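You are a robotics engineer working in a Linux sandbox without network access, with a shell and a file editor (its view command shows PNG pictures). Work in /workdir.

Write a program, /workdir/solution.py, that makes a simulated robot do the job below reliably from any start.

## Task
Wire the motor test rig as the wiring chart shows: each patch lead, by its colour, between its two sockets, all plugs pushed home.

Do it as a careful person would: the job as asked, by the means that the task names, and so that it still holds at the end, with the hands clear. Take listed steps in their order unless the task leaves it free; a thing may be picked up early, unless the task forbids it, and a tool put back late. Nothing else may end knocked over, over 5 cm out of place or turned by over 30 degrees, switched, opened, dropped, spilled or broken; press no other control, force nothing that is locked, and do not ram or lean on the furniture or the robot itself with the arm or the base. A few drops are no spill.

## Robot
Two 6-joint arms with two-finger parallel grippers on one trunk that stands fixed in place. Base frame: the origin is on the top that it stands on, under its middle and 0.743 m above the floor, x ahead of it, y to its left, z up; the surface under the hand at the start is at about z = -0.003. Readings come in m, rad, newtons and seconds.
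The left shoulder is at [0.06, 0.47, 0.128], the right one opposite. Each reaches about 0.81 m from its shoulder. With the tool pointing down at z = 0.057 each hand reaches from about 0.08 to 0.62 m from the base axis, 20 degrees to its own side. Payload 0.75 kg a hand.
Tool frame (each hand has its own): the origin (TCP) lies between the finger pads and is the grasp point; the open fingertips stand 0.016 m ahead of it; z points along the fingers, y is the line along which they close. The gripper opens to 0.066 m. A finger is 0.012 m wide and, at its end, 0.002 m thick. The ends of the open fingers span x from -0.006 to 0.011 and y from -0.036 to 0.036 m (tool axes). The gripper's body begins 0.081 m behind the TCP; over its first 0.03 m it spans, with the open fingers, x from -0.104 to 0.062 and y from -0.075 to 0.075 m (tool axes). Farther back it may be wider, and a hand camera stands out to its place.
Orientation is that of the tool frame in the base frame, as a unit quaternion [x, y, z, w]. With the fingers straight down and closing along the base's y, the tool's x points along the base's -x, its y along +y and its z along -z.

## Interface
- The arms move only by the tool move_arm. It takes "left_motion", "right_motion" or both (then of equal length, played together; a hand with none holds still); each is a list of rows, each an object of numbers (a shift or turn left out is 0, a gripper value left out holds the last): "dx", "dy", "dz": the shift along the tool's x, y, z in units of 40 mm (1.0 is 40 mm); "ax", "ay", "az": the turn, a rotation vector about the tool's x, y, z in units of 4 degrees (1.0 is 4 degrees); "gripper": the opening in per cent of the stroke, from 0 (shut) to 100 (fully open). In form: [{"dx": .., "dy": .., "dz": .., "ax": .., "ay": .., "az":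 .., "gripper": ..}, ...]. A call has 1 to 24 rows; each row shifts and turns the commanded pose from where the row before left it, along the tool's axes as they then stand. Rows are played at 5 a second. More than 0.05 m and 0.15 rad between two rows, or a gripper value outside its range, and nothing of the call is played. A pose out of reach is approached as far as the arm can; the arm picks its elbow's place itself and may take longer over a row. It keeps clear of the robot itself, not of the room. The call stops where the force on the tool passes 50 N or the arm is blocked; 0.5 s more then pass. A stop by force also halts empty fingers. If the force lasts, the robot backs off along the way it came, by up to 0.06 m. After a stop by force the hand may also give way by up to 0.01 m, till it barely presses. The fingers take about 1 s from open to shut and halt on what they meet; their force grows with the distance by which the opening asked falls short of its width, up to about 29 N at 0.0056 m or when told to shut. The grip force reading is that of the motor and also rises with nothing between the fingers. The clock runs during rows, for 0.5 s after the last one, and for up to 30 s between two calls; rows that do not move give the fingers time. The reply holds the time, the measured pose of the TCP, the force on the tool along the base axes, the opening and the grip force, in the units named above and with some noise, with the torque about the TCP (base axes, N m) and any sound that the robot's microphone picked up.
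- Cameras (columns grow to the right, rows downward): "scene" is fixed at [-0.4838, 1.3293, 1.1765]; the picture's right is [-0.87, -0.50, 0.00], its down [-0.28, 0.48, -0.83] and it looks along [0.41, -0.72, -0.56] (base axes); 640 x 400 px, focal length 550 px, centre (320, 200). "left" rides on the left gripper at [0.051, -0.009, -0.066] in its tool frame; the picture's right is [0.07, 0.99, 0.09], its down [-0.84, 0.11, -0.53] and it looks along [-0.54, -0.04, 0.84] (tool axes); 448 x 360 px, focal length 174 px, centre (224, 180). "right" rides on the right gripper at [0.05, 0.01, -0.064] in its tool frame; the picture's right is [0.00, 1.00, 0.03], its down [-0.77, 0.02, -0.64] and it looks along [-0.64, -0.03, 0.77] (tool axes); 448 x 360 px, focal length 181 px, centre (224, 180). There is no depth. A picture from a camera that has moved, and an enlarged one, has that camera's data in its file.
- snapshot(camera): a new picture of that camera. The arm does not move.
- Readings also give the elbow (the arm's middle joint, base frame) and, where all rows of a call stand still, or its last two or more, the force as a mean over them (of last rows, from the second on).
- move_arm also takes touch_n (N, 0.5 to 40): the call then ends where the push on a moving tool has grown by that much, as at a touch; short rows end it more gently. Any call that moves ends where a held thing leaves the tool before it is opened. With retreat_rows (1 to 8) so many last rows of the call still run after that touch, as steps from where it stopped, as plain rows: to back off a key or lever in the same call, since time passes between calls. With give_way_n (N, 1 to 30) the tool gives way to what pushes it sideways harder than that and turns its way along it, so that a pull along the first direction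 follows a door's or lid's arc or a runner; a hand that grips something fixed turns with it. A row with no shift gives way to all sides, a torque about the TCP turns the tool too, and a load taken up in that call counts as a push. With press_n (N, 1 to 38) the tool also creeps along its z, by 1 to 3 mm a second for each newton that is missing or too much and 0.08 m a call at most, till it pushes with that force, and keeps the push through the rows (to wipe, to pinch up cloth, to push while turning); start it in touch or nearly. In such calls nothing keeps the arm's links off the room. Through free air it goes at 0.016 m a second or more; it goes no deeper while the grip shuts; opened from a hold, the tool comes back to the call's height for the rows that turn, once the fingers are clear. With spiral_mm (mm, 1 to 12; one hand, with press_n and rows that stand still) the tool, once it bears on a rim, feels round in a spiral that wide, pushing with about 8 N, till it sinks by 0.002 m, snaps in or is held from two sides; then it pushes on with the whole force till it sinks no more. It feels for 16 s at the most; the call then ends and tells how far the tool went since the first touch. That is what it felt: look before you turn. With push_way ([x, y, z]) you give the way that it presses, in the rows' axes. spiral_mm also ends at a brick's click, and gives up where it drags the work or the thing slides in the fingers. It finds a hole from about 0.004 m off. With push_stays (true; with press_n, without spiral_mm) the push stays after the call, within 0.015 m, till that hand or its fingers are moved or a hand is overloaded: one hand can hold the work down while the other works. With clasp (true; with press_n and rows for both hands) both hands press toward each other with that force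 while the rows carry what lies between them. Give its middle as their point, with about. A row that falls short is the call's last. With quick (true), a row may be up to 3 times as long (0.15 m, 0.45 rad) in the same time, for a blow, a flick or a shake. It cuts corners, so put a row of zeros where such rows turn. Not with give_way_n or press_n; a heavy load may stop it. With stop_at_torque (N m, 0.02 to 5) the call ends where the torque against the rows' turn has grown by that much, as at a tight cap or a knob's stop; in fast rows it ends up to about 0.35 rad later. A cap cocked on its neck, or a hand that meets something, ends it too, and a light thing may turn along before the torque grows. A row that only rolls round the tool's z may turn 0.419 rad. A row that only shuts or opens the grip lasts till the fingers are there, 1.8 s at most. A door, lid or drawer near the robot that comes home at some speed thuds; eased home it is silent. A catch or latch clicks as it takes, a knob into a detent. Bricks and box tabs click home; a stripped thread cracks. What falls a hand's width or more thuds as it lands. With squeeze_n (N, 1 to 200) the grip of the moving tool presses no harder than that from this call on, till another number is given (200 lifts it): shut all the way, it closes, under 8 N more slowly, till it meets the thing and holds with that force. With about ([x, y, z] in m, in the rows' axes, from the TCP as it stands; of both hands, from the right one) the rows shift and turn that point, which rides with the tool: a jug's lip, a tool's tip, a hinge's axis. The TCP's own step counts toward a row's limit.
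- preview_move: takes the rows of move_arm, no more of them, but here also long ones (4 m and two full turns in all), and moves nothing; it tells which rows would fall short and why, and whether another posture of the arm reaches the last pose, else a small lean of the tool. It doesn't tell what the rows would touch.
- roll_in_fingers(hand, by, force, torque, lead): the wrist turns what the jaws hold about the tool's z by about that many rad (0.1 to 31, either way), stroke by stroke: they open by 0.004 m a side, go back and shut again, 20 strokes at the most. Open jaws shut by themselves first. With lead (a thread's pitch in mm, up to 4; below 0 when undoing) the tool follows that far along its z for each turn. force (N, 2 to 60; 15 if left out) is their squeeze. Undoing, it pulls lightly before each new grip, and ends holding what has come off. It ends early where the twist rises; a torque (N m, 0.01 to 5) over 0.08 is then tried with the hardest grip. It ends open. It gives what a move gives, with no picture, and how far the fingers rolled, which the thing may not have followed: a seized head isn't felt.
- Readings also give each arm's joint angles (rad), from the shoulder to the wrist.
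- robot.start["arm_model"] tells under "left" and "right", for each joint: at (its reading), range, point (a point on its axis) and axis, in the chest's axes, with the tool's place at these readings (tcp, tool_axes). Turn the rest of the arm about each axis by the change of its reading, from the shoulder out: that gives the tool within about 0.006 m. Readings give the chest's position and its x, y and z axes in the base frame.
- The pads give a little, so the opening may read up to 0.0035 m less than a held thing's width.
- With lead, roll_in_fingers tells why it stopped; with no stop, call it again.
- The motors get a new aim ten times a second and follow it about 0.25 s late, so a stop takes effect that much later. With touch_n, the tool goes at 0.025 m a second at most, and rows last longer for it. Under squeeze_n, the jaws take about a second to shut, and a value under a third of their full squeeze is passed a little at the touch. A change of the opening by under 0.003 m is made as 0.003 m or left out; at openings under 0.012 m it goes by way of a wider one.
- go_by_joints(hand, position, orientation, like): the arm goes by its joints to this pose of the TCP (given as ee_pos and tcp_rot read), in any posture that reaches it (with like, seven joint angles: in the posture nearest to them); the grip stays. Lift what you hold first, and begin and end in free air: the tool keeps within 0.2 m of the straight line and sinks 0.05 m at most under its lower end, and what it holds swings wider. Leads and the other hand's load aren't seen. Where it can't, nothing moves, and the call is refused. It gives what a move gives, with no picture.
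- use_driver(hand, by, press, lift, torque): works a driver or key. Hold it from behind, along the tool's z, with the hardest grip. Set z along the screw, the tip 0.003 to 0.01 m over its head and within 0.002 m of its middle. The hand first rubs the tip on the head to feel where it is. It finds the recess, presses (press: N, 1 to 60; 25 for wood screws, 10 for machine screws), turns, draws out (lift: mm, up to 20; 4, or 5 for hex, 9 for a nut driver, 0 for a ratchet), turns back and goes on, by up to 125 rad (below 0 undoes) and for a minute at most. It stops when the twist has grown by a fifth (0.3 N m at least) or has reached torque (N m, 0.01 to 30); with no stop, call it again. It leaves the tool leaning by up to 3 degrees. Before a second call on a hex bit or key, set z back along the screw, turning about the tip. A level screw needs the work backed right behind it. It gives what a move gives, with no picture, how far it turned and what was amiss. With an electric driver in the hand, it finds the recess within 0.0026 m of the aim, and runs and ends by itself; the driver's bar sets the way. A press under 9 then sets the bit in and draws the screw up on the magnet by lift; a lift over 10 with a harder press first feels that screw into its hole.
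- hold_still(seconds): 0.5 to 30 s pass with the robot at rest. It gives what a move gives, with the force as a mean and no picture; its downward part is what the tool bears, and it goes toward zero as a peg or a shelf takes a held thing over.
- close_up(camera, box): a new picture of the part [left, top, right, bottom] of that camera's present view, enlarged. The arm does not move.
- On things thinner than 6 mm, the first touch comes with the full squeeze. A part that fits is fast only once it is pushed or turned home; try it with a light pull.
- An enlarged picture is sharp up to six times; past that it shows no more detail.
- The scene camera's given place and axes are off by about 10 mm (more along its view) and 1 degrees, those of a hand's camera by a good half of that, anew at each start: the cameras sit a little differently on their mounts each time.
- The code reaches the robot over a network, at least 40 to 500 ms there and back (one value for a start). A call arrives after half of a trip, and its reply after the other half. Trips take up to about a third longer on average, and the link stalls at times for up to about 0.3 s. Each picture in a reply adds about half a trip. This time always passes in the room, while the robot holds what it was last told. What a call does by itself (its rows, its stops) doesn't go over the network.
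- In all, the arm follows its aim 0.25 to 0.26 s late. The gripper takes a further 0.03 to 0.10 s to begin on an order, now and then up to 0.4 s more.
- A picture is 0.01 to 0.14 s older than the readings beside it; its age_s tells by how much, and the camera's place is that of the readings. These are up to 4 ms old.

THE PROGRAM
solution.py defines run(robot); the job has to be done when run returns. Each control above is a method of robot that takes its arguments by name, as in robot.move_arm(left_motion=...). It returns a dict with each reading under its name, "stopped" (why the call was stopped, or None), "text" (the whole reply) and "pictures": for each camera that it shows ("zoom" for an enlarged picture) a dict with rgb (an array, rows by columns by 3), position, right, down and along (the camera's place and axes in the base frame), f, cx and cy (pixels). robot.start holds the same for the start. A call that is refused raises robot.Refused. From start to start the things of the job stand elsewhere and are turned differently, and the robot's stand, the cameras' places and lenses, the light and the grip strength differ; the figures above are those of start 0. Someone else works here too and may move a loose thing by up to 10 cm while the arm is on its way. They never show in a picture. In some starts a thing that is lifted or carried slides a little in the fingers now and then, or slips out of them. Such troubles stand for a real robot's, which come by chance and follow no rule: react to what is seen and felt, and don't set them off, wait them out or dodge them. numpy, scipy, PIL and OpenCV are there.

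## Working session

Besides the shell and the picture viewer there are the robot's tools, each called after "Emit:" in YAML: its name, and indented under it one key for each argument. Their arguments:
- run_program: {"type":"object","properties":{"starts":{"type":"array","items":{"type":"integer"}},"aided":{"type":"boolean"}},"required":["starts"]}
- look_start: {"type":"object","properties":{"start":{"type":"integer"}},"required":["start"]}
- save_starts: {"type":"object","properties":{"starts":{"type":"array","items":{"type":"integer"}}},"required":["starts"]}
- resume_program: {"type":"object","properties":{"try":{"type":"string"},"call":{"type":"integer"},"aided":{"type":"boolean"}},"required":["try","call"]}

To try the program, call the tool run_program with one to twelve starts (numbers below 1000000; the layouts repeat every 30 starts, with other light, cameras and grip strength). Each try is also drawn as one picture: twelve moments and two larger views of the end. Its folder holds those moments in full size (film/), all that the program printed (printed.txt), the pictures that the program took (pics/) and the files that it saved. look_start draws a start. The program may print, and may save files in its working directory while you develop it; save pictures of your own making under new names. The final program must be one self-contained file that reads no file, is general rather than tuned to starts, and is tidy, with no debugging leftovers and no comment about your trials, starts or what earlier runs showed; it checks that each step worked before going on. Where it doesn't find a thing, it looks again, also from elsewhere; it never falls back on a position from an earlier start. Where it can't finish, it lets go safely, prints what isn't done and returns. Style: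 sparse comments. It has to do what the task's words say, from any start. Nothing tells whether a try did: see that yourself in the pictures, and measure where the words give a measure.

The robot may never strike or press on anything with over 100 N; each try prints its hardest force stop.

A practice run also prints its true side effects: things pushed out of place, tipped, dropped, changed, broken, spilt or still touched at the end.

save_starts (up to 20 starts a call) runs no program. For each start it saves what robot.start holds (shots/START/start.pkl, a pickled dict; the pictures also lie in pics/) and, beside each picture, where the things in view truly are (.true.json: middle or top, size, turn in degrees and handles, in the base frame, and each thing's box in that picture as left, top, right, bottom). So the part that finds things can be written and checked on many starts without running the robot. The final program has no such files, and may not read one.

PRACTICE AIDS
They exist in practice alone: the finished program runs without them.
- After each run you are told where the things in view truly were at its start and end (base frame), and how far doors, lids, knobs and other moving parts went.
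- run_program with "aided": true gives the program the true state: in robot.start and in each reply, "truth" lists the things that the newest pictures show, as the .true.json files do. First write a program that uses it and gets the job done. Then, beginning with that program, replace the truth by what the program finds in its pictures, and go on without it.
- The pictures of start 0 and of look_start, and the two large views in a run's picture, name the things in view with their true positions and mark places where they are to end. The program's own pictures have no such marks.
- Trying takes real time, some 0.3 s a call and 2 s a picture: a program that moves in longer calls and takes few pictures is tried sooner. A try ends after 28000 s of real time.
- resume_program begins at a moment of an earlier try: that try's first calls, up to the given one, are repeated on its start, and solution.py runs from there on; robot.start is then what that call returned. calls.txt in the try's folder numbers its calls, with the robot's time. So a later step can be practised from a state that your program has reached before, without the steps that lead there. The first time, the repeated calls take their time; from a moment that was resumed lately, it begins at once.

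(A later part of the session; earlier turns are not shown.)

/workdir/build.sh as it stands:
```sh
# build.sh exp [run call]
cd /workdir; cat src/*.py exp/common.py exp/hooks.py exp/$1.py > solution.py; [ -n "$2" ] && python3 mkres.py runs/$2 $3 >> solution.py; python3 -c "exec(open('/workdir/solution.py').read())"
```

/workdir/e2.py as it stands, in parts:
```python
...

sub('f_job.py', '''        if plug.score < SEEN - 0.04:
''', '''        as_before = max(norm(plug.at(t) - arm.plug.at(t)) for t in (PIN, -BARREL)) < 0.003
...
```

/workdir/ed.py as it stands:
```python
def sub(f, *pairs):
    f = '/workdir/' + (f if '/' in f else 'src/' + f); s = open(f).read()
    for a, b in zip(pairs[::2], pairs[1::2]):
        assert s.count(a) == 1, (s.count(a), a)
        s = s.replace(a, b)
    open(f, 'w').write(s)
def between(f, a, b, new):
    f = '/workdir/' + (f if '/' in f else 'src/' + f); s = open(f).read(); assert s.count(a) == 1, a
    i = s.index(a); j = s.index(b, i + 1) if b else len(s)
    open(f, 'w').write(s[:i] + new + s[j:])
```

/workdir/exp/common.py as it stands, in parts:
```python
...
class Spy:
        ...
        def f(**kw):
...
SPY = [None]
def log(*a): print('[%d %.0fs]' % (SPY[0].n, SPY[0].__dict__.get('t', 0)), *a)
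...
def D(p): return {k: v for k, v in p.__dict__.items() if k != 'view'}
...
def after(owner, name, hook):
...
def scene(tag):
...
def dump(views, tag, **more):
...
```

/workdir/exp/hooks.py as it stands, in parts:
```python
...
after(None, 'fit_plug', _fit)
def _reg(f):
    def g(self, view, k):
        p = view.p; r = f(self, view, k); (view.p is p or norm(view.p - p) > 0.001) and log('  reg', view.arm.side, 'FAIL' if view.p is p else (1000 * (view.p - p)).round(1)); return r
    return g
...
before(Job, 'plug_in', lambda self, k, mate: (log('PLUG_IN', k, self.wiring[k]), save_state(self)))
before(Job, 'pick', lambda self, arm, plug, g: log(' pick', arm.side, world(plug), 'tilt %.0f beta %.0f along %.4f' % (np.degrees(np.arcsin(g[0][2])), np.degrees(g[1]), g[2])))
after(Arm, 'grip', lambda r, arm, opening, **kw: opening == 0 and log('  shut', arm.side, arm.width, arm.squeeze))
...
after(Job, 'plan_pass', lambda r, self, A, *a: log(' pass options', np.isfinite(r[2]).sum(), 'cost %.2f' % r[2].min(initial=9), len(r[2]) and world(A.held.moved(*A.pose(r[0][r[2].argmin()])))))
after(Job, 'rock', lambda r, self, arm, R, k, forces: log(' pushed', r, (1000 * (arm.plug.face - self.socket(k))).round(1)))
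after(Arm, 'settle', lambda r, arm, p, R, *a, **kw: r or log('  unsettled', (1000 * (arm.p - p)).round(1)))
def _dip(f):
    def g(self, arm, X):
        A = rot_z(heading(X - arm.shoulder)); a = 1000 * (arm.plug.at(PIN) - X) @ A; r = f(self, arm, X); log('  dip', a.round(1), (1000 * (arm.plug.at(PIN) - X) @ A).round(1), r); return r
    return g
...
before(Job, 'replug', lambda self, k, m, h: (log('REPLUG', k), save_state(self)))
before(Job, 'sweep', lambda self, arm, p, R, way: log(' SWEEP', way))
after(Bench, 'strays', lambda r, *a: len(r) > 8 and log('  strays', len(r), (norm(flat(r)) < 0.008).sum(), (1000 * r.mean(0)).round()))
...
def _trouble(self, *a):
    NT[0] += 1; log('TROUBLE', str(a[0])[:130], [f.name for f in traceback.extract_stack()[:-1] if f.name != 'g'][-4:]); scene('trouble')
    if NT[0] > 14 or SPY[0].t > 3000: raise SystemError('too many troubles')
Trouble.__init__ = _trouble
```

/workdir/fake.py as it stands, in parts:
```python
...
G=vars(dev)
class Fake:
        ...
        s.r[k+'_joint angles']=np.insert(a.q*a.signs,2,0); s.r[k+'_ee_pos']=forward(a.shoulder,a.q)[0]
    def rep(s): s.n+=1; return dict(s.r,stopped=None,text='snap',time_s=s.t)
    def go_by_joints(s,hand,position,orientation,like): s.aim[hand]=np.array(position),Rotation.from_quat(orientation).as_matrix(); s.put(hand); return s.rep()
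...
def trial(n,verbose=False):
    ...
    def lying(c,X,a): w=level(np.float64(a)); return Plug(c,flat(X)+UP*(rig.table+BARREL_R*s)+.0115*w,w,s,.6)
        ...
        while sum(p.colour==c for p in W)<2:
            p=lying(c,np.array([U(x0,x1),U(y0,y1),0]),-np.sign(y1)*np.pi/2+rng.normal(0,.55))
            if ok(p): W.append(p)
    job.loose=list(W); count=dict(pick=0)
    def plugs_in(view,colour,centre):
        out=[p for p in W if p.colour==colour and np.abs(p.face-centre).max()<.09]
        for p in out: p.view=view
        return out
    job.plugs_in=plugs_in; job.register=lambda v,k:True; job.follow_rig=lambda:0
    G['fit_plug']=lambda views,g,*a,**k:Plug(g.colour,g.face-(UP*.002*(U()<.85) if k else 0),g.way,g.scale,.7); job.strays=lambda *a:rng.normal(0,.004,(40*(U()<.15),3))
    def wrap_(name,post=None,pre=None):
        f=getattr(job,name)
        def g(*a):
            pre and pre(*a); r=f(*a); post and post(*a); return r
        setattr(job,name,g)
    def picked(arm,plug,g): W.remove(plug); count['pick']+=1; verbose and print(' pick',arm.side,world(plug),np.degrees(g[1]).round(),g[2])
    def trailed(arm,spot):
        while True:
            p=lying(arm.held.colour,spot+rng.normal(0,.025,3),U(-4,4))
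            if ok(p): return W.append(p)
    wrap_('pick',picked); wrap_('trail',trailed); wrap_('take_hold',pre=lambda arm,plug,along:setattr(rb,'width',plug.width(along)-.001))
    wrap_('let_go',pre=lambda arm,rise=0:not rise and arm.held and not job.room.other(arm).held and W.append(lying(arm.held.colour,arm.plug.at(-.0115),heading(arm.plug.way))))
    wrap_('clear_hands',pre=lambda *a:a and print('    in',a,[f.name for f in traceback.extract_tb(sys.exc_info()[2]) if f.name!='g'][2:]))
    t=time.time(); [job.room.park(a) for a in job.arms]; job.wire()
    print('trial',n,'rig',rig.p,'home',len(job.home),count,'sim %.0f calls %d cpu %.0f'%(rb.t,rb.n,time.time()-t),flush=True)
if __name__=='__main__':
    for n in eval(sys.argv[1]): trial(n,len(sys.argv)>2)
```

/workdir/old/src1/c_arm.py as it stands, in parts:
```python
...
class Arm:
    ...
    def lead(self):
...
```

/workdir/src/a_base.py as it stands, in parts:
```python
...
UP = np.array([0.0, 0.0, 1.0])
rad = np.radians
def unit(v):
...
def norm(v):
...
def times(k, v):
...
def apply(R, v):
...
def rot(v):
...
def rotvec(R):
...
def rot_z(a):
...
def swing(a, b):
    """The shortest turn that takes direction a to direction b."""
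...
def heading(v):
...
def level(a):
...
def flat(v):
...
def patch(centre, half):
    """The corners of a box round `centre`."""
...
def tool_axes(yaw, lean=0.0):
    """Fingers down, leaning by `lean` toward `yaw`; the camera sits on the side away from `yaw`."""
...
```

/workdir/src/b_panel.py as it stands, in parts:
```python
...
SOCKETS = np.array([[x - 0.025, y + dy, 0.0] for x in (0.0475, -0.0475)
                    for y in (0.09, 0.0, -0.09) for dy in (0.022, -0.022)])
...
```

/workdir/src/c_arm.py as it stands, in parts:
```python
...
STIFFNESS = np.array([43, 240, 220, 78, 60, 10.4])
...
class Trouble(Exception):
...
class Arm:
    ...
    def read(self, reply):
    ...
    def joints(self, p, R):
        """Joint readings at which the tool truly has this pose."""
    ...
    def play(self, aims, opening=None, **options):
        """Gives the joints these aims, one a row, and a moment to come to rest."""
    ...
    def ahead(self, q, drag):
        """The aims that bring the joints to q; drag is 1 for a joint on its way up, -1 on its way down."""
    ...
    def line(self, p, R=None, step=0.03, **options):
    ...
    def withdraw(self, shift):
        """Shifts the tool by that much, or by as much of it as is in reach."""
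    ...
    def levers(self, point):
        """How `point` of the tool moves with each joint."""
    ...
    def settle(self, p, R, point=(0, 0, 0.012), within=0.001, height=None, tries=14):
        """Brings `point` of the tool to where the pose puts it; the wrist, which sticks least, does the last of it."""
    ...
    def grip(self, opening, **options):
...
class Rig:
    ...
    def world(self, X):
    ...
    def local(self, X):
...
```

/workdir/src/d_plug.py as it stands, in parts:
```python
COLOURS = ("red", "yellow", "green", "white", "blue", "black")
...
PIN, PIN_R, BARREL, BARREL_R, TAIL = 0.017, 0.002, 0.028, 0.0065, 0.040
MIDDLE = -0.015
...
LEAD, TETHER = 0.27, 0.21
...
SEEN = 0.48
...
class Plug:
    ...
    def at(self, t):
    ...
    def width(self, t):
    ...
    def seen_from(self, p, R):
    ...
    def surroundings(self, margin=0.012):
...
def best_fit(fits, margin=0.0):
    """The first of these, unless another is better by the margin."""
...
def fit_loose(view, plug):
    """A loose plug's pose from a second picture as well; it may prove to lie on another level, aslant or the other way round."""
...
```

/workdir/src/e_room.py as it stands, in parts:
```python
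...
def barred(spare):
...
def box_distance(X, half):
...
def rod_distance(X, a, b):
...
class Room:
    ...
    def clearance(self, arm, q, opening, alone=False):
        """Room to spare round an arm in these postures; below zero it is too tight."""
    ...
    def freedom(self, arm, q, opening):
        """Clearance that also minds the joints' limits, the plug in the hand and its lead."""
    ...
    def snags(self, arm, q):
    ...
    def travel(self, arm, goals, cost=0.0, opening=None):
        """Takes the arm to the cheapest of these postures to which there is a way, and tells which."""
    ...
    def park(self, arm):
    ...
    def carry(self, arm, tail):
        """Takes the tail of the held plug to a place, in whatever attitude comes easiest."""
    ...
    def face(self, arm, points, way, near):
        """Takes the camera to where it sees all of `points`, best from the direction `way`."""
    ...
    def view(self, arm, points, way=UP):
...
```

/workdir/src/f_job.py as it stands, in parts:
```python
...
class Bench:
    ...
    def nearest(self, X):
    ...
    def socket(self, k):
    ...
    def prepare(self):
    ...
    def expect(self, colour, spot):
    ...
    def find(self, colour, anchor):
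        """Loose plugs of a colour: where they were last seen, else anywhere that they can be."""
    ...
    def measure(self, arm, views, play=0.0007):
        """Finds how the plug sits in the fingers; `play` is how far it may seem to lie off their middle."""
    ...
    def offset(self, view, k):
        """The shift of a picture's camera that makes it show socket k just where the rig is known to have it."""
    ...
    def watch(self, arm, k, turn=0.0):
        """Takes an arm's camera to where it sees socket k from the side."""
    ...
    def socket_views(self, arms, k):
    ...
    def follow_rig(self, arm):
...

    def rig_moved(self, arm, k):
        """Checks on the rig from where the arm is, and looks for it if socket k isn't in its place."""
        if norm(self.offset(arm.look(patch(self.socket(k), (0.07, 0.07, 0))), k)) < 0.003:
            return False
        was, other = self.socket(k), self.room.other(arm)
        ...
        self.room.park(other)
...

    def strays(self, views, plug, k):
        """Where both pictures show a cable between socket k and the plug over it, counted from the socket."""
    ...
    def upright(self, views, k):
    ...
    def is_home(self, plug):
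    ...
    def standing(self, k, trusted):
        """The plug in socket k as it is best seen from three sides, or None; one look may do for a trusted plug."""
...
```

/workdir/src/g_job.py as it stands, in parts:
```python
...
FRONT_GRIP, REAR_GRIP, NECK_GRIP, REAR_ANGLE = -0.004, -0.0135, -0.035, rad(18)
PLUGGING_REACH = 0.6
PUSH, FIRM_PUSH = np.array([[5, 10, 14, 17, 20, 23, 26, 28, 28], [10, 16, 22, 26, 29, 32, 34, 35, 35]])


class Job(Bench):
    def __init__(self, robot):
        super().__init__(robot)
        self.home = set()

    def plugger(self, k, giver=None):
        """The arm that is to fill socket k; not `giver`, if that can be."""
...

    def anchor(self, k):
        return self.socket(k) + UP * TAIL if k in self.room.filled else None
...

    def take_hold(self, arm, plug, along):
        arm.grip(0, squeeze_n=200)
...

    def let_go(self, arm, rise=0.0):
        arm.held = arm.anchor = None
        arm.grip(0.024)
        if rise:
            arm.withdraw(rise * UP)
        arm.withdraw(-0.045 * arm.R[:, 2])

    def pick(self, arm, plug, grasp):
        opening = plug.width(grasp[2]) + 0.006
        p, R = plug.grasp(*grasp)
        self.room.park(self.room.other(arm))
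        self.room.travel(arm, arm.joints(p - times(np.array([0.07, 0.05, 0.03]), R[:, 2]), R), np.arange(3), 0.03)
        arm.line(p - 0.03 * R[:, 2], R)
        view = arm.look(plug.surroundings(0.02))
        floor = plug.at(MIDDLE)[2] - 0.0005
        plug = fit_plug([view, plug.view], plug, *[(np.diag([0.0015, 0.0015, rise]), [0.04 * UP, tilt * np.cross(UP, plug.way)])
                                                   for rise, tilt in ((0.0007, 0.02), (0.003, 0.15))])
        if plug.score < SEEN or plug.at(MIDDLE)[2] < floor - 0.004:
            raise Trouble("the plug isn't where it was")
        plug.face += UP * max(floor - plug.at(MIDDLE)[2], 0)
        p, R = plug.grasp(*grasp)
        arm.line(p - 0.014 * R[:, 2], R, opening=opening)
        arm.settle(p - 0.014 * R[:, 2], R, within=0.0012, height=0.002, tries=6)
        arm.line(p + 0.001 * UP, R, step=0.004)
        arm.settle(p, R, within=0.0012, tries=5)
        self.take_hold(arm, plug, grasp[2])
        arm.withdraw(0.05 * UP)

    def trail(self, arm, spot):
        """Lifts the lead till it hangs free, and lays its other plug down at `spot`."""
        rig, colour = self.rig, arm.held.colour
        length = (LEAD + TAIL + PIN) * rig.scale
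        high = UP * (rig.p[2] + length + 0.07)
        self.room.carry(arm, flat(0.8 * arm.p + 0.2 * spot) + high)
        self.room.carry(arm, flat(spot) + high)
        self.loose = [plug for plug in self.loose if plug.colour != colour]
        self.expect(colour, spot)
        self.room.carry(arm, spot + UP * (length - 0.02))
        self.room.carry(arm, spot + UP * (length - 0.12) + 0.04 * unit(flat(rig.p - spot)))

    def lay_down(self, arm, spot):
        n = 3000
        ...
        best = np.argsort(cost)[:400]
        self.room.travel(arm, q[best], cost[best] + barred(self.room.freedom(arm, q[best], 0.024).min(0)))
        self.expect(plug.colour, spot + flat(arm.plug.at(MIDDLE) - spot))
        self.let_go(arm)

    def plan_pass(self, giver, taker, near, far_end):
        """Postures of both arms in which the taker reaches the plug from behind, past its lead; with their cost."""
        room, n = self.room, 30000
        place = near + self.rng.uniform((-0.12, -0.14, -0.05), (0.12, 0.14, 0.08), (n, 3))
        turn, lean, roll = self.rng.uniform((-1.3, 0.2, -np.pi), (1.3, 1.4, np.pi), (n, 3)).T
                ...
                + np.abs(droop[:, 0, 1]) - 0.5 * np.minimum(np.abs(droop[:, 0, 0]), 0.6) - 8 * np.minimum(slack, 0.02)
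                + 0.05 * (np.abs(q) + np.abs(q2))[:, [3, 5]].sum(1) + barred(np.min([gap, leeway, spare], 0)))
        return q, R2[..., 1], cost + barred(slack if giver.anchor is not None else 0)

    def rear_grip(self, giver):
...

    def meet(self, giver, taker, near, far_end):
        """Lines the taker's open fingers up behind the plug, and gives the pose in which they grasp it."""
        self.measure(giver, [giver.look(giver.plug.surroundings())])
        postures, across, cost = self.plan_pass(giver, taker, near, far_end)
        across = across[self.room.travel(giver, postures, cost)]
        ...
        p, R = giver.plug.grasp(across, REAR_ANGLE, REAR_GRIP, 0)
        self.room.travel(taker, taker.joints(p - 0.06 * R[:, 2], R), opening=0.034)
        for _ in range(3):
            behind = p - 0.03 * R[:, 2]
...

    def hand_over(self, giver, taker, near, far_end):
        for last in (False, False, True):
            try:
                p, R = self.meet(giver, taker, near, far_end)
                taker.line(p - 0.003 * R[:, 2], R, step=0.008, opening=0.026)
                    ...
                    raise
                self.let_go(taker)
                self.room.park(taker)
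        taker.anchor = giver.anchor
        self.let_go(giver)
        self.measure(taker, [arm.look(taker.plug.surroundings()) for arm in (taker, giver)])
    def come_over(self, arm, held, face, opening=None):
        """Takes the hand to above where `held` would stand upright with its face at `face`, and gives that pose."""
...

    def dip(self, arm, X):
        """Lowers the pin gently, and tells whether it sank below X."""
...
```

```bash
cd /workdir && cat > e3.py <<'E'
from ed import *
between('f_job.py', '    def rig_moved', '    def strays(', '''    def check_rig(self, arm, k):
        """Tells whether the arm's camera shows socket k in its place; if not, a free hand looks for the rig."""
        in_place = norm(self.offset(arm.look(patch(self.socket(k), (0.07, 0.07, 0))), k)) < 0.003
        if not in_place:
            self.follow_rig(self.room.other(arm) if arm.held else arm)
        return in_place

''')
sub('g_job.py', '''        self.home = set()
''', '''        self.home, self.mended = set(), [0] * len(SOCKETS)
''', '''PLUGGING_REACH = 0.6
''', '''PLUGGING_REACH = 0.6
FINGERTIPS = np.array([0.0035, 0, 0.016])
''')
between('g_job.py', '    def anchor(', '    def take_hold', '''    def pickers(self, k):
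        return [arm for arm in self.arms if self.plugger(k, arm) is not arm]

    def anchor(self, k):
        return self.socket(k) + UP * TAIL if k in self.room.filled else None

    def free_spot(self, k, wanted, lifted=None):
        """A clear place on the table, a lead's length from socket k, for the plug that is to go into socket `wanted`."""
        spots = self.rng.uniform((0.03, -0.35, self.rig.table), (0.45, 0.28, self.rig.table), (4000, 3))
        span, reach = norm(spots - self.socket(k)), np.min([norm(flat(spots - arm.shoulder)) for arm in self.pickers(wanted)], 0)
        excess = [(span - 0.19) / 0.05, (0.19 - span) / 0.12, (reach - 0.5) / 0.035, (0.16 - norm(spots)) / 0.05, np.abs(spots[:, 1]) / 0.35,
                  (0.11 - box_distance(flat(self.rig.local(spots)), (0.1, 0.14, 1))) / 0.04]
        excess += [(0.07 - rod_distance(spots, plug.at(PIN), plug.at(-0.08))) / 0.04 for plug in self.loose if plug.colour != lifted]
        return spots[(np.maximum(excess, 0) ** 2).sum(0).argmin()]

    def plan_pick(self, arm, plug, along, slants):
        """Cost and kind of the best grasp at one place of a loose plug."""
        room, n = self.room, 1500
        side, tilt, slant = self.rng.choice((-1, 1), n), self.rng.normal(0, 0.4, n), rad(self.rng.uniform(*slants, n))
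        across = times(side, apply(rot(times(tilt, plug.way)), unit(np.cross(UP, plug.way))))
        opening, raised = plug.width(along) + 0.005, max(-plug.way[2], 0)
        depth = np.minimum(0.005 + max((PIN - along) * raised - 0.0045, 0) - opening / 2 * np.abs(across[:, 2]), 0.005)
        p, R = plug.grasp(across, -side * slant, along, depth)
        q = arm.joints(p + 0.003 * UP, R)
        leeway = np.min([arm.leeway(q), arm.leeway(arm.joints(p + 0.05 * UP, R)), arm.leeway(arm.joints(p - 0.035 * R[..., 2], R))], 0)
        spare = room.clearance(arm, q, opening, alone=True)
        crowd = sum(rod_distance(plug.at(along), other.face, other.at(-BARREL)) < 0.018 for other in self.loose if other is not plug)
        cost = (2 * (1 - raised) * np.abs(tilt) + np.abs(slant - rad(100)) + 0.1 * np.abs(q[:, 5]) + 3 * np.maximum(0.2 - leeway, 0) - 0.15 * side
                + 0.6 * crowd + 0.3 * room.snags(arm, q)[1].sum(-1) + 500 * np.maximum(0.002 - spare, 0) + 60 * raised * np.maximum(0.008 - spare, 0)
                + barred(np.min([leeway, depth, spare + 0.001], 0)))
        k = cost.argmin()
        return cost[k], (across[k], -side[k] * slant[k], along, depth[k])

    def choose(self, plugs, k):
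        """The arm, plug and grasp to pick with, and whether the plug can go on to socket k from that grasp."""
        for handy, arms, alongs, slants in ((True, self.pickers(k), [FRONT_GRIP], (72, 125)), (False, self.arms, (-0.022, -0.006, 0.01), (35, 135))):
            options = [(*self.plan_pick(arm, plug, along, slants), arm, plug) for plug in plugs for along in alongs for arm in arms]
            cost, grasp, arm, plug = min(options, key=lambda option: option[0] - 2 * option[3].score + self.rng.uniform(0, 0.3))
            if np.isfinite(cost):
                return arm, plug, grasp, handy
        raise Trouble("the plug lies where it can't be grasped")

''')
between('g_job.py', '    def let_go', '    def lay_down', '''    def let_go(self, arm, rise=0.0):
        arm.held, arm.far_end, arm.tied = None, None, False
        arm.grip(0.024)
        if rise:
            arm.withdraw(rise * UP)
        arm.withdraw(-0.045 * arm.R[:, 2])

    def approach(self, arm, plug, grasp):
        """Takes the open hand close to the plug, corrects the plug's pose from there, and tells whether the grasp still suits it."""
        p, R = plug.grasp(*grasp)
        self.room.park(self.room.other(arm))
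        self.room.travel(arm, arm.joints(p - times(np.array([0.07, 0.05, 0.03]), R[:, 2]), R), np.arange(3), 0.03)
        arm.line(p - 0.03 * R[:, 2], R)
        seen = fit_loose(arm.look(plug.surroundings(0.022)), plug)
        floor = self.rig.p[2] if seen.at(PIN)[2] > self.rig.p[2] - 0.003 else self.rig.table
        sunk = floor + BARREL_R * plug.scale - 0.0005 - seen.at(MIDDLE)[2]
        if seen.score < SEEN or sunk > 0.004:
            raise Trouble("the plug isn't where it was")
        plug.face, plug.way = seen.face + UP * max(sunk, 0), seen.way
        p1, R1 = plug.grasp(*grasp)
        q = arm.joints(p1 + 0.003 * UP, R1)
        return (norm(p1 - p) < 0.012 and norm(rotvec(R.T @ R1)) < 0.25 and arm.leeway(q) > -0.05
                and self.room.clearance(arm, q, plug.width(grasp[2]) + 0.005) > -0.003)

    def pick(self, plugs, k):
        for _ in range(4):
            arm, plug, grasp, handy = self.choose(plugs, k)
            if self.approach(arm, plug, grasp):
                break
            arm.withdraw(-0.04 * arm.R[:, 2])
        else:
            raise Trouble("the plug isn't seen clearly")
        p, R = plug.grasp(*grasp)
        arm.line(p - 0.014 * R[:, 2], R, opening=plug.width(grasp[2]) + 0.006)
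        arm.settle(p - 0.014 * R[:, 2], R, within=0.0012, height=0.002, tries=6)
        arm.line(p + 0.001 * UP, R, step=0.004)
        arm.settle(p, R, within=0.0012, tries=5)
        self.take_hold(arm, plug, grasp[2])
        arm.withdraw(0.05 * UP)
        return arm, handy

    def trail(self, arm, k, wanted):
        """Lifts the lead till it hangs free, and lays its other plug down in a clear place, with its tail toward socket k."""
        rig, colour = self.rig, arm.held.colour
        spot, length = self.free_spot(k, wanted, colour), (LEAD + TAIL + PIN) * rig.scale
        high = UP * (rig.p[2] + length + 0.07)
        self.room.carry(arm, flat(0.8 * arm.p + 0.2 * spot) + high)
        self.room.carry(arm, flat(spot) + high)
        self.loose = [plug for plug in self.loose if plug.colour != colour]
        self.expect(colour, spot)
        self.room.carry(arm, spot + UP * (length - 0.02))
        self.room.carry(arm, spot + UP * (length - 0.12) + 0.04 * unit(flat(self.socket(k) - spot)))
        arm.far_end = spot

    def tend_lead(self, arm, k, mate, wanted):
        """Sees to it that the other end of the held plug's lead is known, and out of the way."""
        arm.far_end, arm.tied = self.anchor(mate), mate in self.room.filled
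        if not arm.tied:
            self.trail(arm, k, wanted)

''')
sub('g_job.py', '''        self.room.travel(arm, q[best], cost[best] + barred(self.room.freedom(arm, q[best], 0.024).min(0)))
''', '''        q, cost = q[best], cost[best] + 0.5 * self.room.snags(arm, q[best])[1].sum(-1)
        self.room.travel(arm, q, cost + barred(self.room.freedom(arm, q, 0.024).min(0)))
''', '''    def plan_pass(self, giver, taker, near, far_end):''', '''    def plan_pass(self, giver, taker, near):''',
'''        room, n = self.room, 30000
''', '''        room, far_end, n = self.room, giver.far_end, 30000
''', '''                + 0.05 * (np.abs(q) + np.abs(q2))[:, [3, 5]].sum(1) + barred(np.min([gap, leeway, spare], 0)))
        return q, R2[..., 1], cost + barred(slack if giver.anchor is not None else 0)
''', '''                + 0.4 * (room.snags(giver, q)[1] + room.snags(taker, q2)[1]).sum(-1)
                + 0.05 * (np.abs(q) + np.abs(q2))[:, [3, 5]].sum(1) + barred(np.min([gap, leeway, spare], 0)))
        return q, R2[..., 1], cost + barred(slack * giver.tied)
''', '''    def meet(self, giver, taker, near, far_end):''', '''    def meet(self, giver, taker, near):''',
'''self.plan_pass(giver, taker, near, far_end)''', '''self.plan_pass(giver, taker, near)''',
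'''        self.room.travel(taker, taker.joints(p - 0.06 * R[:, 2], R), opening=0.034)
''', '''        self.room.travel(taker, taker.joints(p - times(np.array([0.06, 0.045, 0.08, 0.035]), R[:, 2]), R), np.arange(4), 0.034)
''', '''    def hand_over(self, giver, taker, near, far_end):
''', '''    def hand_over(self, giver, taker, k):
        near = (self.socket(k) + giver.far_end) * (0.5, 0.25, 0) + UP * (self.rig.p[2] + 0.11)
''', '''self.meet(giver, taker, near, far_end)''', '''self.meet(giver, taker, near)''',
'''                self.let_go(taker)
                self.room.park(taker)
        taker.anchor = giver.anchor
''', '''                self.retire(taker)
        taker.far_end, taker.tied = giver.far_end, giver.tied
''')
between('g_job.py', '    def dip(', None, '''    def hover(self, arm, k):
        """Holds the plug just over socket k, with the other hand's camera on it; gives the hand's axes."""
        other = self.room.other(arm)
        self.room.park(other)
        p, R = self.come_over(arm, arm.held, self.socket(k))
        if not self.check_rig(arm, k):
            self.room.park(other)
            p, R = self.come_over(arm, arm.held, self.socket(k))
        arm.line(p + UP * (PIN * self.rig.scale + 0.008), R, step=0.012)
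        self.watch(other, k)
        return R

    def sight_plug(self, arm, k):
        """Measures the plug over socket k in both hands' pictures, and gives these."""
        other = self.room.other(arm)
        for turn in (0.6, -0.6, None):
            try:
                views = self.socket_views([arm, other], k)
                self.measure(arm, views)
                return views
            except Trouble:
                if turn is None or arm.width < 0.008:
                    raise
                self.watch(other, k, turn)

    def dip(self, arm, R, k, tip):
        """Lowers the pin gently at `tip`, and tells whether it sank into socket k."""
        inward = 0.0006 * unit(flat(arm.shoulder - tip))
        arm.line(arm.p + inward + UP * (tip[2] - 0.005 - arm.plug.at(PIN)[2]), step=0.002)
        if arm.plug.at(PIN)[2] < tip[2] - 0.002:
            return True
        self.rock(arm, R, k, [4], tip)
        return arm.plug.at(PIN)[2] < tip[2] - 0.004

    def sweep(self, arm, p, R, way, length):
        """Draws the plug from over a cable, then shoves that along `way` with the pin, which at p is on the socket."""
        for sense, far, lift in ((-way, 0.03, 0.003), (way, length, 0.001)):
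            steps = times(np.arange(0, far, 0.002), level(heading(sense) + np.linspace(-0.8, 0.8, 5))[:, None])
            spare = self.room.freedom(arm, arm.joints(p + steps.reshape(-1, 3) + 0.006 * UP, R), arm.width).min(0)
            steps = steps[np.minimum.accumulate(spare.reshape(5, -1), 1) > min(spare[0], 0.004) - 0.001]
            arm.settle(p + lift * UP, R, arm.held.at(PIN), 0.002, 0.0007, 4)
            arm.line(p + lift * UP + steps[(steps @ sense).argmax()], R, step=0.004)
            arm.line(p + 0.003 * UP, R, step=0.006)

    def enter(self, arm, k, wary):
        """Sets the pin of the held plug into the mouth of socket k, with no cable left under the plug."""
        R, sweeps = self.hover(arm, k), 0
        for look in range(12):
            views = self.sight_plug(arm, k)
            if abs(np.arctan2(arm.held.way[0], arm.held.way[2]) - REAR_ANGLE) > rad(20):
                raise Trouble("the plug has turned in the fingers")
            R, tip = swing(R @ arm.held.way, -UP) @ R, arm.held.at(PIN)
            p, strays = self.socket(k) - R @ tip, flat(self.strays(views, arm.plug, k))
            if sweeps < 4 and (norm(strays) < 0.008).sum() > 12:
                way = np.cross(UP, np.linalg.eigh(np.cov(strays.T))[1][:, 2])
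                self.sweep(arm, p, R, way * np.copysign(1, way @ strays.mean(0)), 0.03 + 0.004 * sweeps)
                sweeps += 1
                continue
            if wary and look == 0:
                for way in level(self.rng.uniform(0, 2) + np.array([0, 2.1, 4.2])):
                    self.sweep(arm, p, R, way, 0.03)
            p = p + 0.0003 * max(look - sweeps - 2, 0) * level(2.4 * look)
            arm.settle(p + 0.0025 * UP, R, tip, 0.0007 if look else 0.0015, 0.0015)
            if look:
                if self.dip(arm, R, k, p + R @ tip):
                    return R
                arm.line(p + 0.005 * UP, R, step=0.004)
        raise Trouble("the pin didn't find its socket")

    def rock(self, arm, R, k, forces, mouth):
        """Works the held plug into socket k, or out of it, by growing forces; tells whether it was heard to go."""
        X, tip, heard = self.socket(k), arm.held.at(PIN), []
        out, t = unit(flat(X - arm.shoulder)), np.arange(1, 9) * np.pi / 4
        sound = "snap" if forces[0] > 0 else "pop"
        for j, force in enumerate(forces):
            rocked = rot((0.012 + 0.002 * j) * (times(np.sin(t), out) + times(np.sin(2 * t), np.cross(UP, out)))) @ R
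            q = arm.joints(flat(mouth) + UP * arm.plug.at(PIN) - rocked @ tip + times(0.0015 * np.sin(3 * t), out), rocked)
            arm.play(arm.ahead(q, np.sign(force) * np.eye(6)[1]) - force * arm.levers(tip)[2] / STIFFNESS)
            heard.append(sound in arm.reply["text"])
            height = arm.plug.face[2] - X[2]
            if (any(heard[:-1]) or height < -0.003) if force > 0 else (heard[-1] or height > 0.014):
                break
        arm.play([arm.ahead(arm.joints(flat(mouth) + UP * arm.plug.at(PIN) - R @ tip, R), 0)])
        return any(heard) or sound in arm.reply["text"]

    def push_home(self, arm, R, k, forces):
        other = self.room.other(arm)
        self.room.filled.add(k)
        snapped = self.rock(arm, R, k, forces, arm.plug.at(PIN))
        self.let_go(arm, 0.02)
        if snapped and self.is_home(self.upright(self.socket_views([arm, other], k), k)):
            self.home.add(k)
        self.room.park(arm)
        self.check_rig(other, k)

    def plug_in(self, k, mate):
        """One attempt at bringing a plug into socket k; `mate` is the socket of the lead's other end."""
        colour = self.wiring[k]
        giver, handy = self.pick(self.find(colour, self.anchor(mate)), k)
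        self.tend_lead(giver, k, mate, mate if handy else k)
        if not handy:
            return self.lay_down(giver, self.free_spot(mate if giver.tied else k, k))
        taker = self.room.other(giver)
        self.hand_over(giver, taker, k)
        R = self.enter(taker, k, False)
        if taker.tied:
            self.loose = [plug for plug in self.loose if plug.colour != colour]
        self.push_home(taker, R, k, PUSH)

    def regrip(self, k, height, along):
        """Takes hold of the plug that stands in socket k with its face at that height."""
        arm, plug = self.plugger(k), Plug(self.wiring[k], flat(self.socket(k)) + UP * height, -UP, self.rig.scale)
        self.room.park(self.room.other(arm))
        held = plug.seen_from(*plug.grasp((0, 1, 0), REAR_ANGLE, along, 0))
        p, R = self.come_over(arm, held, plug.face, 0.024)
        arm.line(p + 0.003 * UP, R, step=0.01)
        arm.settle(p, R)
        try:
            self.take_hold(arm, plug, along)
        finally:
            if arm.width < 0.0015:
                self.room.filled.discard(k)
        return arm, R

    def reseat(self, k, height):
        """Takes a plug that stands proud by its neck, and pushes on its shoulder."""
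        arm, R = self.regrip(k, height, NECK_GRIP)
        self.watch(self.room.other(arm), k)
        self.push_home(arm, R, k, FIRM_PUSH)

    def hold_down(self, arm, k):
        """Presses the rig down with the shut fingers, at a place from which a pull at socket k doesn't tip it."""
        rig, room, n = self.rig, self.room, 20000
        spots = self.rng.uniform((-0.088, -0.128, 0), (0.088, 0.128, 0), (n, 3))
        turn, lean, roll = self.rng.uniform((-1, 0.2, -np.pi), (1, 0.9, np.pi), (n, 3)).T
        R = tool_axes(heading(rig.world(spots) - arm.shoulder) + turn, lean) @ rot_z(roll)
        p = rig.world(spots) - apply(R, FINGERTIPS)
        q, before = arm.joints(p + 0.006 * UP, R), arm.joints(p - 0.05 * R[..., 2], R)
        tipping = box_distance(3 * spots - 2 * SOCKETS[k], (0.08, 0.12, 1))
        cost = 10 * np.maximum(tipping, 0) + 0.5 * lean + barred(np.minimum(arm.leeway(q), arm.leeway(before)) - 0.08)
        best = np.argsort(cost)[:3000]
        cost = cost[best] + 0.3 * room.snags(arm, q[best])[1].sum(-1) + barred(room.clearance(arm, q[best], 0) - 0.001)
        j = best[room.travel(arm, before[best], cost, 0)]
        arm.line(p[j], R[j], step=0.006)
        arm.play(arm.ahead(arm.q, np.eye(6)[1]) - times((7, 14, 21, 28), arm.levers(FINGERTIPS)[2] / STIFFNESS))

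    def unplug(self, k, height):
        arm, R = self.regrip(k, height, REAR_GRIP)
        other, seated = self.room.other(arm), arm.p
        self.home.discard(k)
        with suppress(Trouble):
            self.hold_down(other, k)
        popped = self.rock(arm, R, k, -PUSH, arm.plug.at(PIN))
        if popped or arm.p[2] > seated[2] + 0.01:
            arm.line(seated + 0.03 * UP, R, step=0.01)
        self.retire(other)
        with suppress(Trouble):
            self.watch(other, k)
            self.sight_plug(arm, k)
            popped |= arm.plug.at(PIN)[2] > self.rig.p[2]
        if not popped:
            arm.line(seated, R, step=0.004)
            raise Trouble("the plug didn't come out")
        self.room.filled.discard(k)
        return arm

    def replug(self, k, mate, height):
        """Pulls a plug out and puts it in anew; the lead's other end, if loose, is laid down in a clear place."""
        arm = self.unplug(k, height)
        self.room.park(self.room.other(arm))
        self.tend_lead(arm, k, mate, mate)
        self.push_home(arm, self.enter(arm, k, height > self.rig.p[2]), k, PUSH)

    def inspect(self, k):
        plug = self.standing(k, k in self.home)
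        self.home.discard(k)
        # A plug that can't be seen counts as home once it has been felt and pushed.
        if self.is_home(plug) or (plug is None and self.mended[k] % 2):
            self.home.add(k)
        return plug

    def mend(self, k, mate):
        plug = self.inspect(k)
        if k not in self.home:
            self.mended[k] += 1
            if self.mended[k] % 2:
                self.reseat(k, plug.face[2] if plug else self.rig.p[2] + 0.002)
            else:
                self.replug(k, mate, plug.face[2])

    def put_away(self, arm, k, mate):
        if arm.width < 0.0015:
            self.expect(arm.held.colour, flat(arm.p) + UP * self.rig.table)
        elif all(norm(flat(arm.plug.face - self.socket(j))) > 0.008 for j in self.room.filled):
            arm.withdraw(0.03 * UP)
            self.lay_down(arm, self.free_spot(mate if mate in self.room.filled else k, k))

    def retire(self, arm):
        """Opens the hand where it is, and takes it out of the way."""
        with suppress(Trouble):
            if arm.held:
                self.let_go(arm)
            elif arm.width < 0.04:
                arm.line(arm.p + 0.003 * UP)
                self.let_go(arm)
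        try:
            self.room.park(arm)
        except Trouble:
            arm.withdraw(0.06 * UP)
            self.room.park(arm)

    def clear_hands(self, k=None, mate=None):
        for arm in sorted(self.arms, key=lambda arm: arm.held is not None):
            with suppress(Trouble):
                if arm.held and k is not None:
                    self.put_away(arm, k, mate)
            with suppress(Trouble):
                self.retire(arm)

    def order(self):
        """Pairs of sockets; leads that pass over other sockets come last, and a socket near the rig's edge comes first."""
        leads = [[k for k in range(12) if self.wiring[k] == colour] for colour in COLOURS]
        leads.sort(key=lambda lead: np.exp(-rod_distance(SOCKETS, *SOCKETS[lead]) / 0.015).sum())
        inland = np.minimum(SOCKETS[:, 0] + 0.1, 0.14 - np.abs(SOCKETS[:, 1]))
        leads = [sorted(lead, key=lambda k: inland[k] + 0.01 * norm(self.socket(k))) for lead in leads]
        return [pair for a, b in leads for pair in ((a, b), (b, a))]

    def connect(self, k, mate):
        failed = 0
        for _ in range(9):
            if k in self.home:
                return
            try:
                if k in self.room.filled:
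                    self.mend(k, mate)
                elif failed >= 4 and mate in self.home:
                    failed = 0
                    self.replug(mate, k, self.rig.p[2])
                else:
                    failed += 1
                    self.plug_in(k, mate)
            except Trouble as trouble:
                print(f"{self.wiring[k]} lead: {trouble}")
                self.clear_hands(k, mate)
                with suppress(Trouble):
                    self.follow_rig(self.nearest(self.rig.p)[0])

    def wire(self):
        for _ in range(3):
            for k, mate in self.order():
                self.connect(k, mate)
            self.clear_hands()
            for k in sorted(self.room.filled, key=lambda k: SOCKETS[k, 1]):
                with suppress(Trouble):
                    self.inspect(k)
            if len(self.home) == len(SOCKETS):
                return


def run(robot):
    job = Job(robot)
    try:
        job.prepare()
        job.wire()
    except Trouble as trouble:
        print(f"Stopped: {trouble}")
    job.clear_hands()
    unfinished = [colour for colour in COLOURS if sum(job.wiring[k] == colour for k in job.home) < 2]
    print(f"Not done: the {', '.join(unfinished)} lead." if unfinished else "All leads are plugged in as the chart shows.")
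''')
E
./py e3.py && python3 -c "exec(open('dev.py').read())"
```

```text
(no output)
```

```bash
cd /workdir && cat > e4.py <<'E'
from ed import *
between('f_job.py', '''        self.room.park(other)
        found = []
''', None, '''        self.room.park(other)
        if not trusted:
            self.follow_rig(arm)
        found = []
        for turn in (0.5, 0, 1.0):
            with suppress(Trouble):
                self.watch(arm, k, turn * arm.out)
                found.append(self.upright(self.socket_views([arm], k), k))
            if trusted and len(found) == 1 and self.is_home(found[0]):
                break
        if not found:
            raise Trouble("the socket isn't seen")
        return best_fit(list(filter(None, found)))
''')
sub('g_job.py', '''            if arm.held:
                self.let_go(arm)
            elif arm.width < 0.04:
                arm.line(arm.p + 0.003 * UP)
                self.let_go(arm)
''', '''            if arm.width < 0.04:
                self.let_go(arm)
''', '''        self.retire(other)
        with suppress''', '''            popped |= "pop" in arm.reply["text"]
        other.withdraw(-0.06 * other.R[:, 2])
        with suppress''', '''                self.retire(arm)

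''', '''                self.retire(arm)

    def regroup(self, k=None, mate=None):
        self.clear_hands(k, mate)
        with suppress(Trouble):
            self.follow_rig(self.nearest(self.rig.p)[0])

''', '''                self.clear_hands(k, mate)
                with suppress(Trouble):
                    self.follow_rig(self.nearest(self.rig.p)[0])

    def wire''', '''                self.regroup(k, mate)

    def wire''', '''            self.clear_hands()
            for k in sorted''', '''            self.regroup()
            for k in sorted''')
between('exp/hooks.py', 'def _reg', 'LAST = ', '''after(Bench, 'offset', lambda r, self, view, k: norm(r) > 0.002 and log('  reg', view.arm.side, (1000 * r).round(1)))
after(None, 'fit_loose', lambda r, view, plug: (log('  fit pick', world(r), 'moved', (1000 * (r.face - plug.face)).round(1)), dump([view, plug.view], 'pick', guess=D(plug), fit=D(r))))
after(Bench, 'follow_rig', lambda r, self, arm: log(' rig', self.rig.p, round(self.rig.yaw, 3)))
after(Job, 'hold_down', lambda r, self, arm, k: (log(' holding', self.rig.local(arm.p + arm.R @ FINGERTIPS), SOCKETS[k], arm.force), scene('hold')))
''')
sub('exp/hooks.py', "before(Job, 'pick'", "before(Job, 'approach'", 'k, forces: log', 'k, forces, m: len(forces) > 1 and log',
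 'def g(self, arm, X):\n        A', 'def g(self, arm, R, k, tip):\n        X = self.socket(k); n = SPY[0].n; A', 'r = f(self, arm, X)', 'r = f(self, arm, R, k, tip)', '@ A).round(1), r)', '@ A).round(1), r, SPY[0].n - n)', 'R, way: log', 'R, way, far: log', 'NT[0] > 14 or SPY[0].t > 3000', 'NT[0] > 24 or SPY[0].t > 3600')
sub('./fake.py', 'job.register=lambda v,k:True; job.follow_rig=lambda:0', 'job.offset=lambda v,k:np.zeros(3); job.follow_rig=lambda arm:job.room.face(arm,patch(rig.p,(0.13,0.18,0)),UP,0.2)\n    G["fit_loose"]=lambda v,p:p.__dict__.pop("real",None) or Plug(p.colour,p.face,p.way,p.scale,.7)',
 "def picked(arm,plug,g): W.remove(plug); count['pick']+=1; verbose and print(' pick',arm.side,world(plug),np.degrees(g[1]).round(),g[2])",
 "def picked(arm,plug,g): count['pick']+=1; verbose and print(' pick',arm.side,world(plug),np.degrees(g[1]).round(),np.degrees(np.arcsin(g[0][2])).round(),g[2])",
 "def trailed(arm,spot):\n", """def trailed(arm,k,wanted):
        spot=arm.far_end; verbose and print(' spot',k,spot,'rig %.3f span %.3f'%(box_distance(flat(rig.local(spot)),(.1,.14,1)),norm(spot-job.socket(k))))
        if U()<.3 and abs(rig.local(spot)[1])<.16:
            a=rig.yaw+np.pi+U(-.5,.5); tail=rig.world((-.103,np.clip(rig.local(spot)[1]*.6+.4*SOCKETS[k,1],-.13,.13),-.005)); w=unit(level(np.float64(a))-.8*UP); real=Plug(arm.held.colour,tail+w*TAIL*s,w,s,.7)
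            p=lying(arm.held.colour,real.at(-.0115),a); p.real=real; return W.append(p)
""", "wrap_('pick',picked)", "wrap_('approach',picked); wrap_('take_hold',lambda arm,plug,along:plug in W and W.remove(plug)); wrap_('hold_down',lambda arm,k:print('    hold',k,rig.local(arm.p+arm.R@FINGERTIPS)-SOCKETS[k]),lambda arm,k:print('    try hold',k))", "text='snap'", "text='snap pop'")
E
./py e4.py && (./py fake.py "range(0,1)" v > tmp/f1.txt 2>&1 & ./py fake.py "range(1,2)" v > tmp/f2.txt 2>&1; wait; cat tmp/f1.txt tmp/f2.txt | tr -s ' ' | cut -c1-150)
```

```text
 pick right green [ 0.453 -0.253 -0.003] [0.53 0.85 0. ] 0.60 -100.0 1.0 -0.004
 spot 6 [ 0.113 0.117 -0.01 ] rig 0.131 span 0.178
 pick left green [ 0.156 0.105 -0.003] [0.19 0.98 0. ] 0.60 -102.0 0.0 -0.004
 pick left blue [ 0.387 0.195 -0.003] [ 0.22 -0.97 -0. ] 0.60 -100.0 0.0 -0.004
 spot 11 [ 0.104 -0.064 -0.01 ] rig 0.071 span 0.238
 pick left blue [ 0.163 -0.145 0.013] [-0.74 -0.25 -0.62] 0.60 -100.0 19.0 -0.004
 pick left blue [ 0.163 -0.145 0.013] [-0.74 -0.25 -0.62] 0.60 -75.0 17.0 -0.004
 pick right red [ 0.435 -0.209 -0.003] [-0.73 0.68 0. ] 0.60 -69.0 -0.0 -0.006
 spot 8 [ 0.174 0.088 -0.01 ] rig 0.089 span 0.219
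 pick left red [ 0.125 0.075 -0.003] [-0.43 -0.9 -0. ] 0.60 -101.0 -1.0 -0.004
 spot 8 [ 0.173 0.089 -0.01 ] rig 0.089 span 0.219
 pick left red [ 0.167 0.097 -0.003] [0.39 0.92 0. ] 0.60 -100.0 0.0 -0.004
 pick left black [ 0.064 -0.219 -0.003] [-0.37 0.93 0. ] 0.60 120.0 -12.0 -0.004
 spot 9 [ 0.094 -0.043 -0.01 ] rig 0.078 span 0.183
 pick left black [ 0.157 -0.096 0.013] [-0.73 -0.27 -0.62] 0.60 -114.0 10.0 -0.004
 pick left black [ 0.157 -0.096 0.013] [-0.73 -0.27 -0.62] 0.60 -74.0 8.0 -0.004
 pick left yellow [ 0.231 0.142 -0.003] [ 0.48 -0.88 -0. ] 0.60 -96.0 -0.0 -0.004
 spot 0 [ 0.171 0.107 -0.01 ] rig 0.107 span 0.184
 pick left yellow [ 0.163 0.056 -0.003] [-0.72 -0.69 0. ] 0.60 -100.0 1.0 -0.004
 pick left white [ 0.453 0.186 -0.003] [-0.64 -0.77 -0. ] 0.60 -103.0 0.0 -0.004
 spot 7 [ 0.125 0.096 -0.01 ] rig 0.107 span 0.195
 pick left white [ 0.117 0.06 -0.003] [-0.99 -0.13 -0. ] 0.60 -93.0 12.0 -0.004
 in (None, None) []
 in (None, None) []
 in (None, None) []
trial 0 rig [ 0.291 -0.134 0.037] home 10 {'pick': 15} sim 1413 calls 604 cpu 38
 pick right green [ 0.475 -0.319 0.011] [0.25 0.97 0. ] 0.60 -102.0 1.0 -0.004
 spot 6 [0.149 0.047 0.004] rig 0.144 span 0.183
 pick left green [0.268 0.023 0.027] [-0.77 0.12 -0.62] 0.60 -109.0 -0.0 -0.004
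 pick left green [0.268 0.023 0.027] [-0.77 0.12 -0.62] 0.60 -94.0 1.0 -0.004
 pick left blue [0.369 0.167 0.011] [ 0.32 -0.95 -0. ] 0.60 -98.0 -0.0 -0.004
 spot 11 [ 0.186 -0.032 0.004] rig 0.101 span 0.231
 pick left blue [ 0.259 -0.105 0.027] [-0.72 0.31 -0.62] 0.60 -106.0 -1.0 -0.004
 pick left blue [ 0.259 -0.105 0.027] [-0.72 0.31 -0.62] 0.60 -94.0 -1.0 -0.004
 pick right red [ 0.407 -0.303 0.011] [0.61 0.79 0. ] 0.60 -87.0 0.0 -0.022
 spot 8 [0.161 0.017 0.004] rig 0.130 span 0.192
 pick left red [0.191 0.057 0.011] [0.96 0.29 0. ] 0.60 -99.0 -0.0 -0.004
 spot 8 [0.165 0.011 0.004] rig 0.126 span 0.185
 pick left red [ 0.147 -0.017 0.011] [-0.31 -0.95 -0. ] 0.60 -99.0 -1.0 -0.004
 pick left black [ 0.072 -0.229 0.011] [0.05 1. 0. ] 0.60 124.0 0.0 -0.004
 spot 9 [ 0.177 -0.006 0.004] rig 0.112 span 0.191
 pick left black [ 0.23 -0.048 0.011] [-0.89 0.46 0. ] 0.60 -120.0 -0.0 -0.004
 pick left yellow [0.109 0.17 0.011] [-0.15 -0.99 -0. ] 0.60 -103.0 0.0 -0.004
 spot 0 [0.306 0.137 0.004] rig 0.107 span 0.188
 pick left yellow [0.344 0.137 0.011] [ 0.98 -0.19 -0. ] 0.60 -100.0 -1.0 -0.004
 pick left white [0.386 0.187 0.011] [ 0.16 -0.99 -0. ] 0.60 -99.0 -0.0 -0.004
 spot 7 [0.155 0.032 0.004] rig 0.137 span 0.184
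 pick left white [0.113 0.036 0.011] [-0.12 0.99 0. ] 0.60 100.0 1.0 -0.004
 in (None, None) []
 in (None, None) []
 in (None, None) []
trial 1 rig [ 0.383 -0.12 0.05 ] home 7 {'pick': 15} sim 1306 calls 571 cpu 32
```

```bash
cd /workdir && cat > e5.py <<'E'
from ed import *
sub('./fake.py', "t=time.time(); [job.room.park(a) for a in job.arms]; job.wire()", """t=time.time(); [job.room.park(a) for a in job.arms]
    if os.environ.get('RE'):
        for k,m in job.order():
            job.room.filled.add(k)
            try: job.replug(k,m,rig.p[2])
            except Trouble as e: print('   T',k,e); job.regroup(k,m); job.room.filled.add(k)
    else: job.wire()""", "U()<.85", "U()<.97")
E
./py e5.py && (RE=1 ./py fake.py "range(0,2)" > tmp/f1.txt 2>&1 & RE=1 ./py fake.py "range(2,4)" > tmp/f2.txt 2>&1; wait; cat tmp/f1.txt tmp/f2.txt | tr -s ' ' | cut -c1-150 | tr '\n' ';' | sed 's/trial/\n&/g')
```

```text
 try hold 6; hold 6 [ 0.053 -0.004 -0.047]; try hold 1; try hold 11; hold 11 [-0.007 0.106 -0.068]; try hold 4; hold 4 [ 0.047 0.088 -0.069]; try hold 8; hold 8 [ 0.051 0.068 -0.053]; try hold 2; hold 2 [-0.025 0.069 -0.052]; try hold 9; hold 9 [-0.017 0.09 -0.052]; try hold 5; hold 5 [ 0.049 0.132 -0.069]; try hold 0; try hold 3; hold 3 [ 0.022 0.091 -0.057]; try hold 7; try hold 10; hold 10 [-0.015 0.114 -0.057];
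trial 0 rig [ 0.291 -0.134 0.037] home 11 {'pick': 0} sim 835 calls 401 cpu 20; try hold 6; try hold 1; try hold 11; hold 11 [-0.003 0.102 -0.07 ]; try hold 4; hold 4 [-0.078 0.057 -0.071]; try hold 8; hold 8 [ 0.056 0.062 -0.058]; try hold 2; hold 2 [-0.02 0.075 -0.058]; try hold 9; hold 9 [-0.026 0.103 -0.056]; try hold 5; hold 5 [-0.114 0.115 -0.064]; try hold 0; try hold 3; hold 3 [-0.085 0.086 -0.06 ]; try hold 7; hold 7 [ 0.045 0.039 -0.055]; try hold 10; hold 10 [-0.02 0.102 -0.06 ];
trial 1 rig [ 0.383 -0.12 0.05 ] home 11 {'pick': 0} sim 866 calls 424 cpu 19; try hold 6; hold 6 [ 0.043 -0.093 -0.045]; T 6 no free way for the left arm; in (6, 1) ['tend_lead', 'trail', 'carry', 'travel']; try hold 1; hold 1 [-0.038 -0.08 -0.042]; try hold 11; hold 11 [-0.008 0.108 -0.05 ]; try hold 4; try hold 8; try hold 2; try hold 9; hold 9 [-0.012 0.075 -0.042]; try hold 5; hold 5 [-0.029 0.106 -0.058]; try hold 0; hold 0 [-0.051 -0.115 -0.044]; T 0 no free way for the left arm; in (0, 3) ['tend_lead', 'trail', 'carry', 'travel']; try hold 3; try hold 7; hold 7 [-0.022 -0.083 -0.04 ]; T 7 no free way for the left arm; in (7, 10) ['tend_lead', 'trail', 'carry', 'travel']; try hold 10; hold 10 [-0.014 0.078 -0.047];
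trial 2 rig [ 0.295 -0.026 0.035] home 9 {'pick': 0} sim 776 calls 362 cpu 20; try hold 6; hold 6 [ 0.047 -0.095 -0.046]; try hold 1; hold 1 [-0.034 -0.086 -0.044]; try hold 11; hold 11 [-0.001 0.108 -0.055]; try hold 4; try hold 8; T 8 no free way for the left arm; in (8, 2) ['tend_lead', 'trail', 'carry', 'travel']; try hold 2; try hold 9; hold 9 [ 0.035 0.073 -0.043]; try hold 5; hold 5 [-0.038 0.113 -0.057]; try hold 0; try hold 3; try hold 10; hold 10 [-0.018 0.085 -0.046]; try hold 7;
trial 3 rig [ 0.287 -0.028 0.041] home 10 {'pick': 0} sim 778 calls 383 cpu 18;
```

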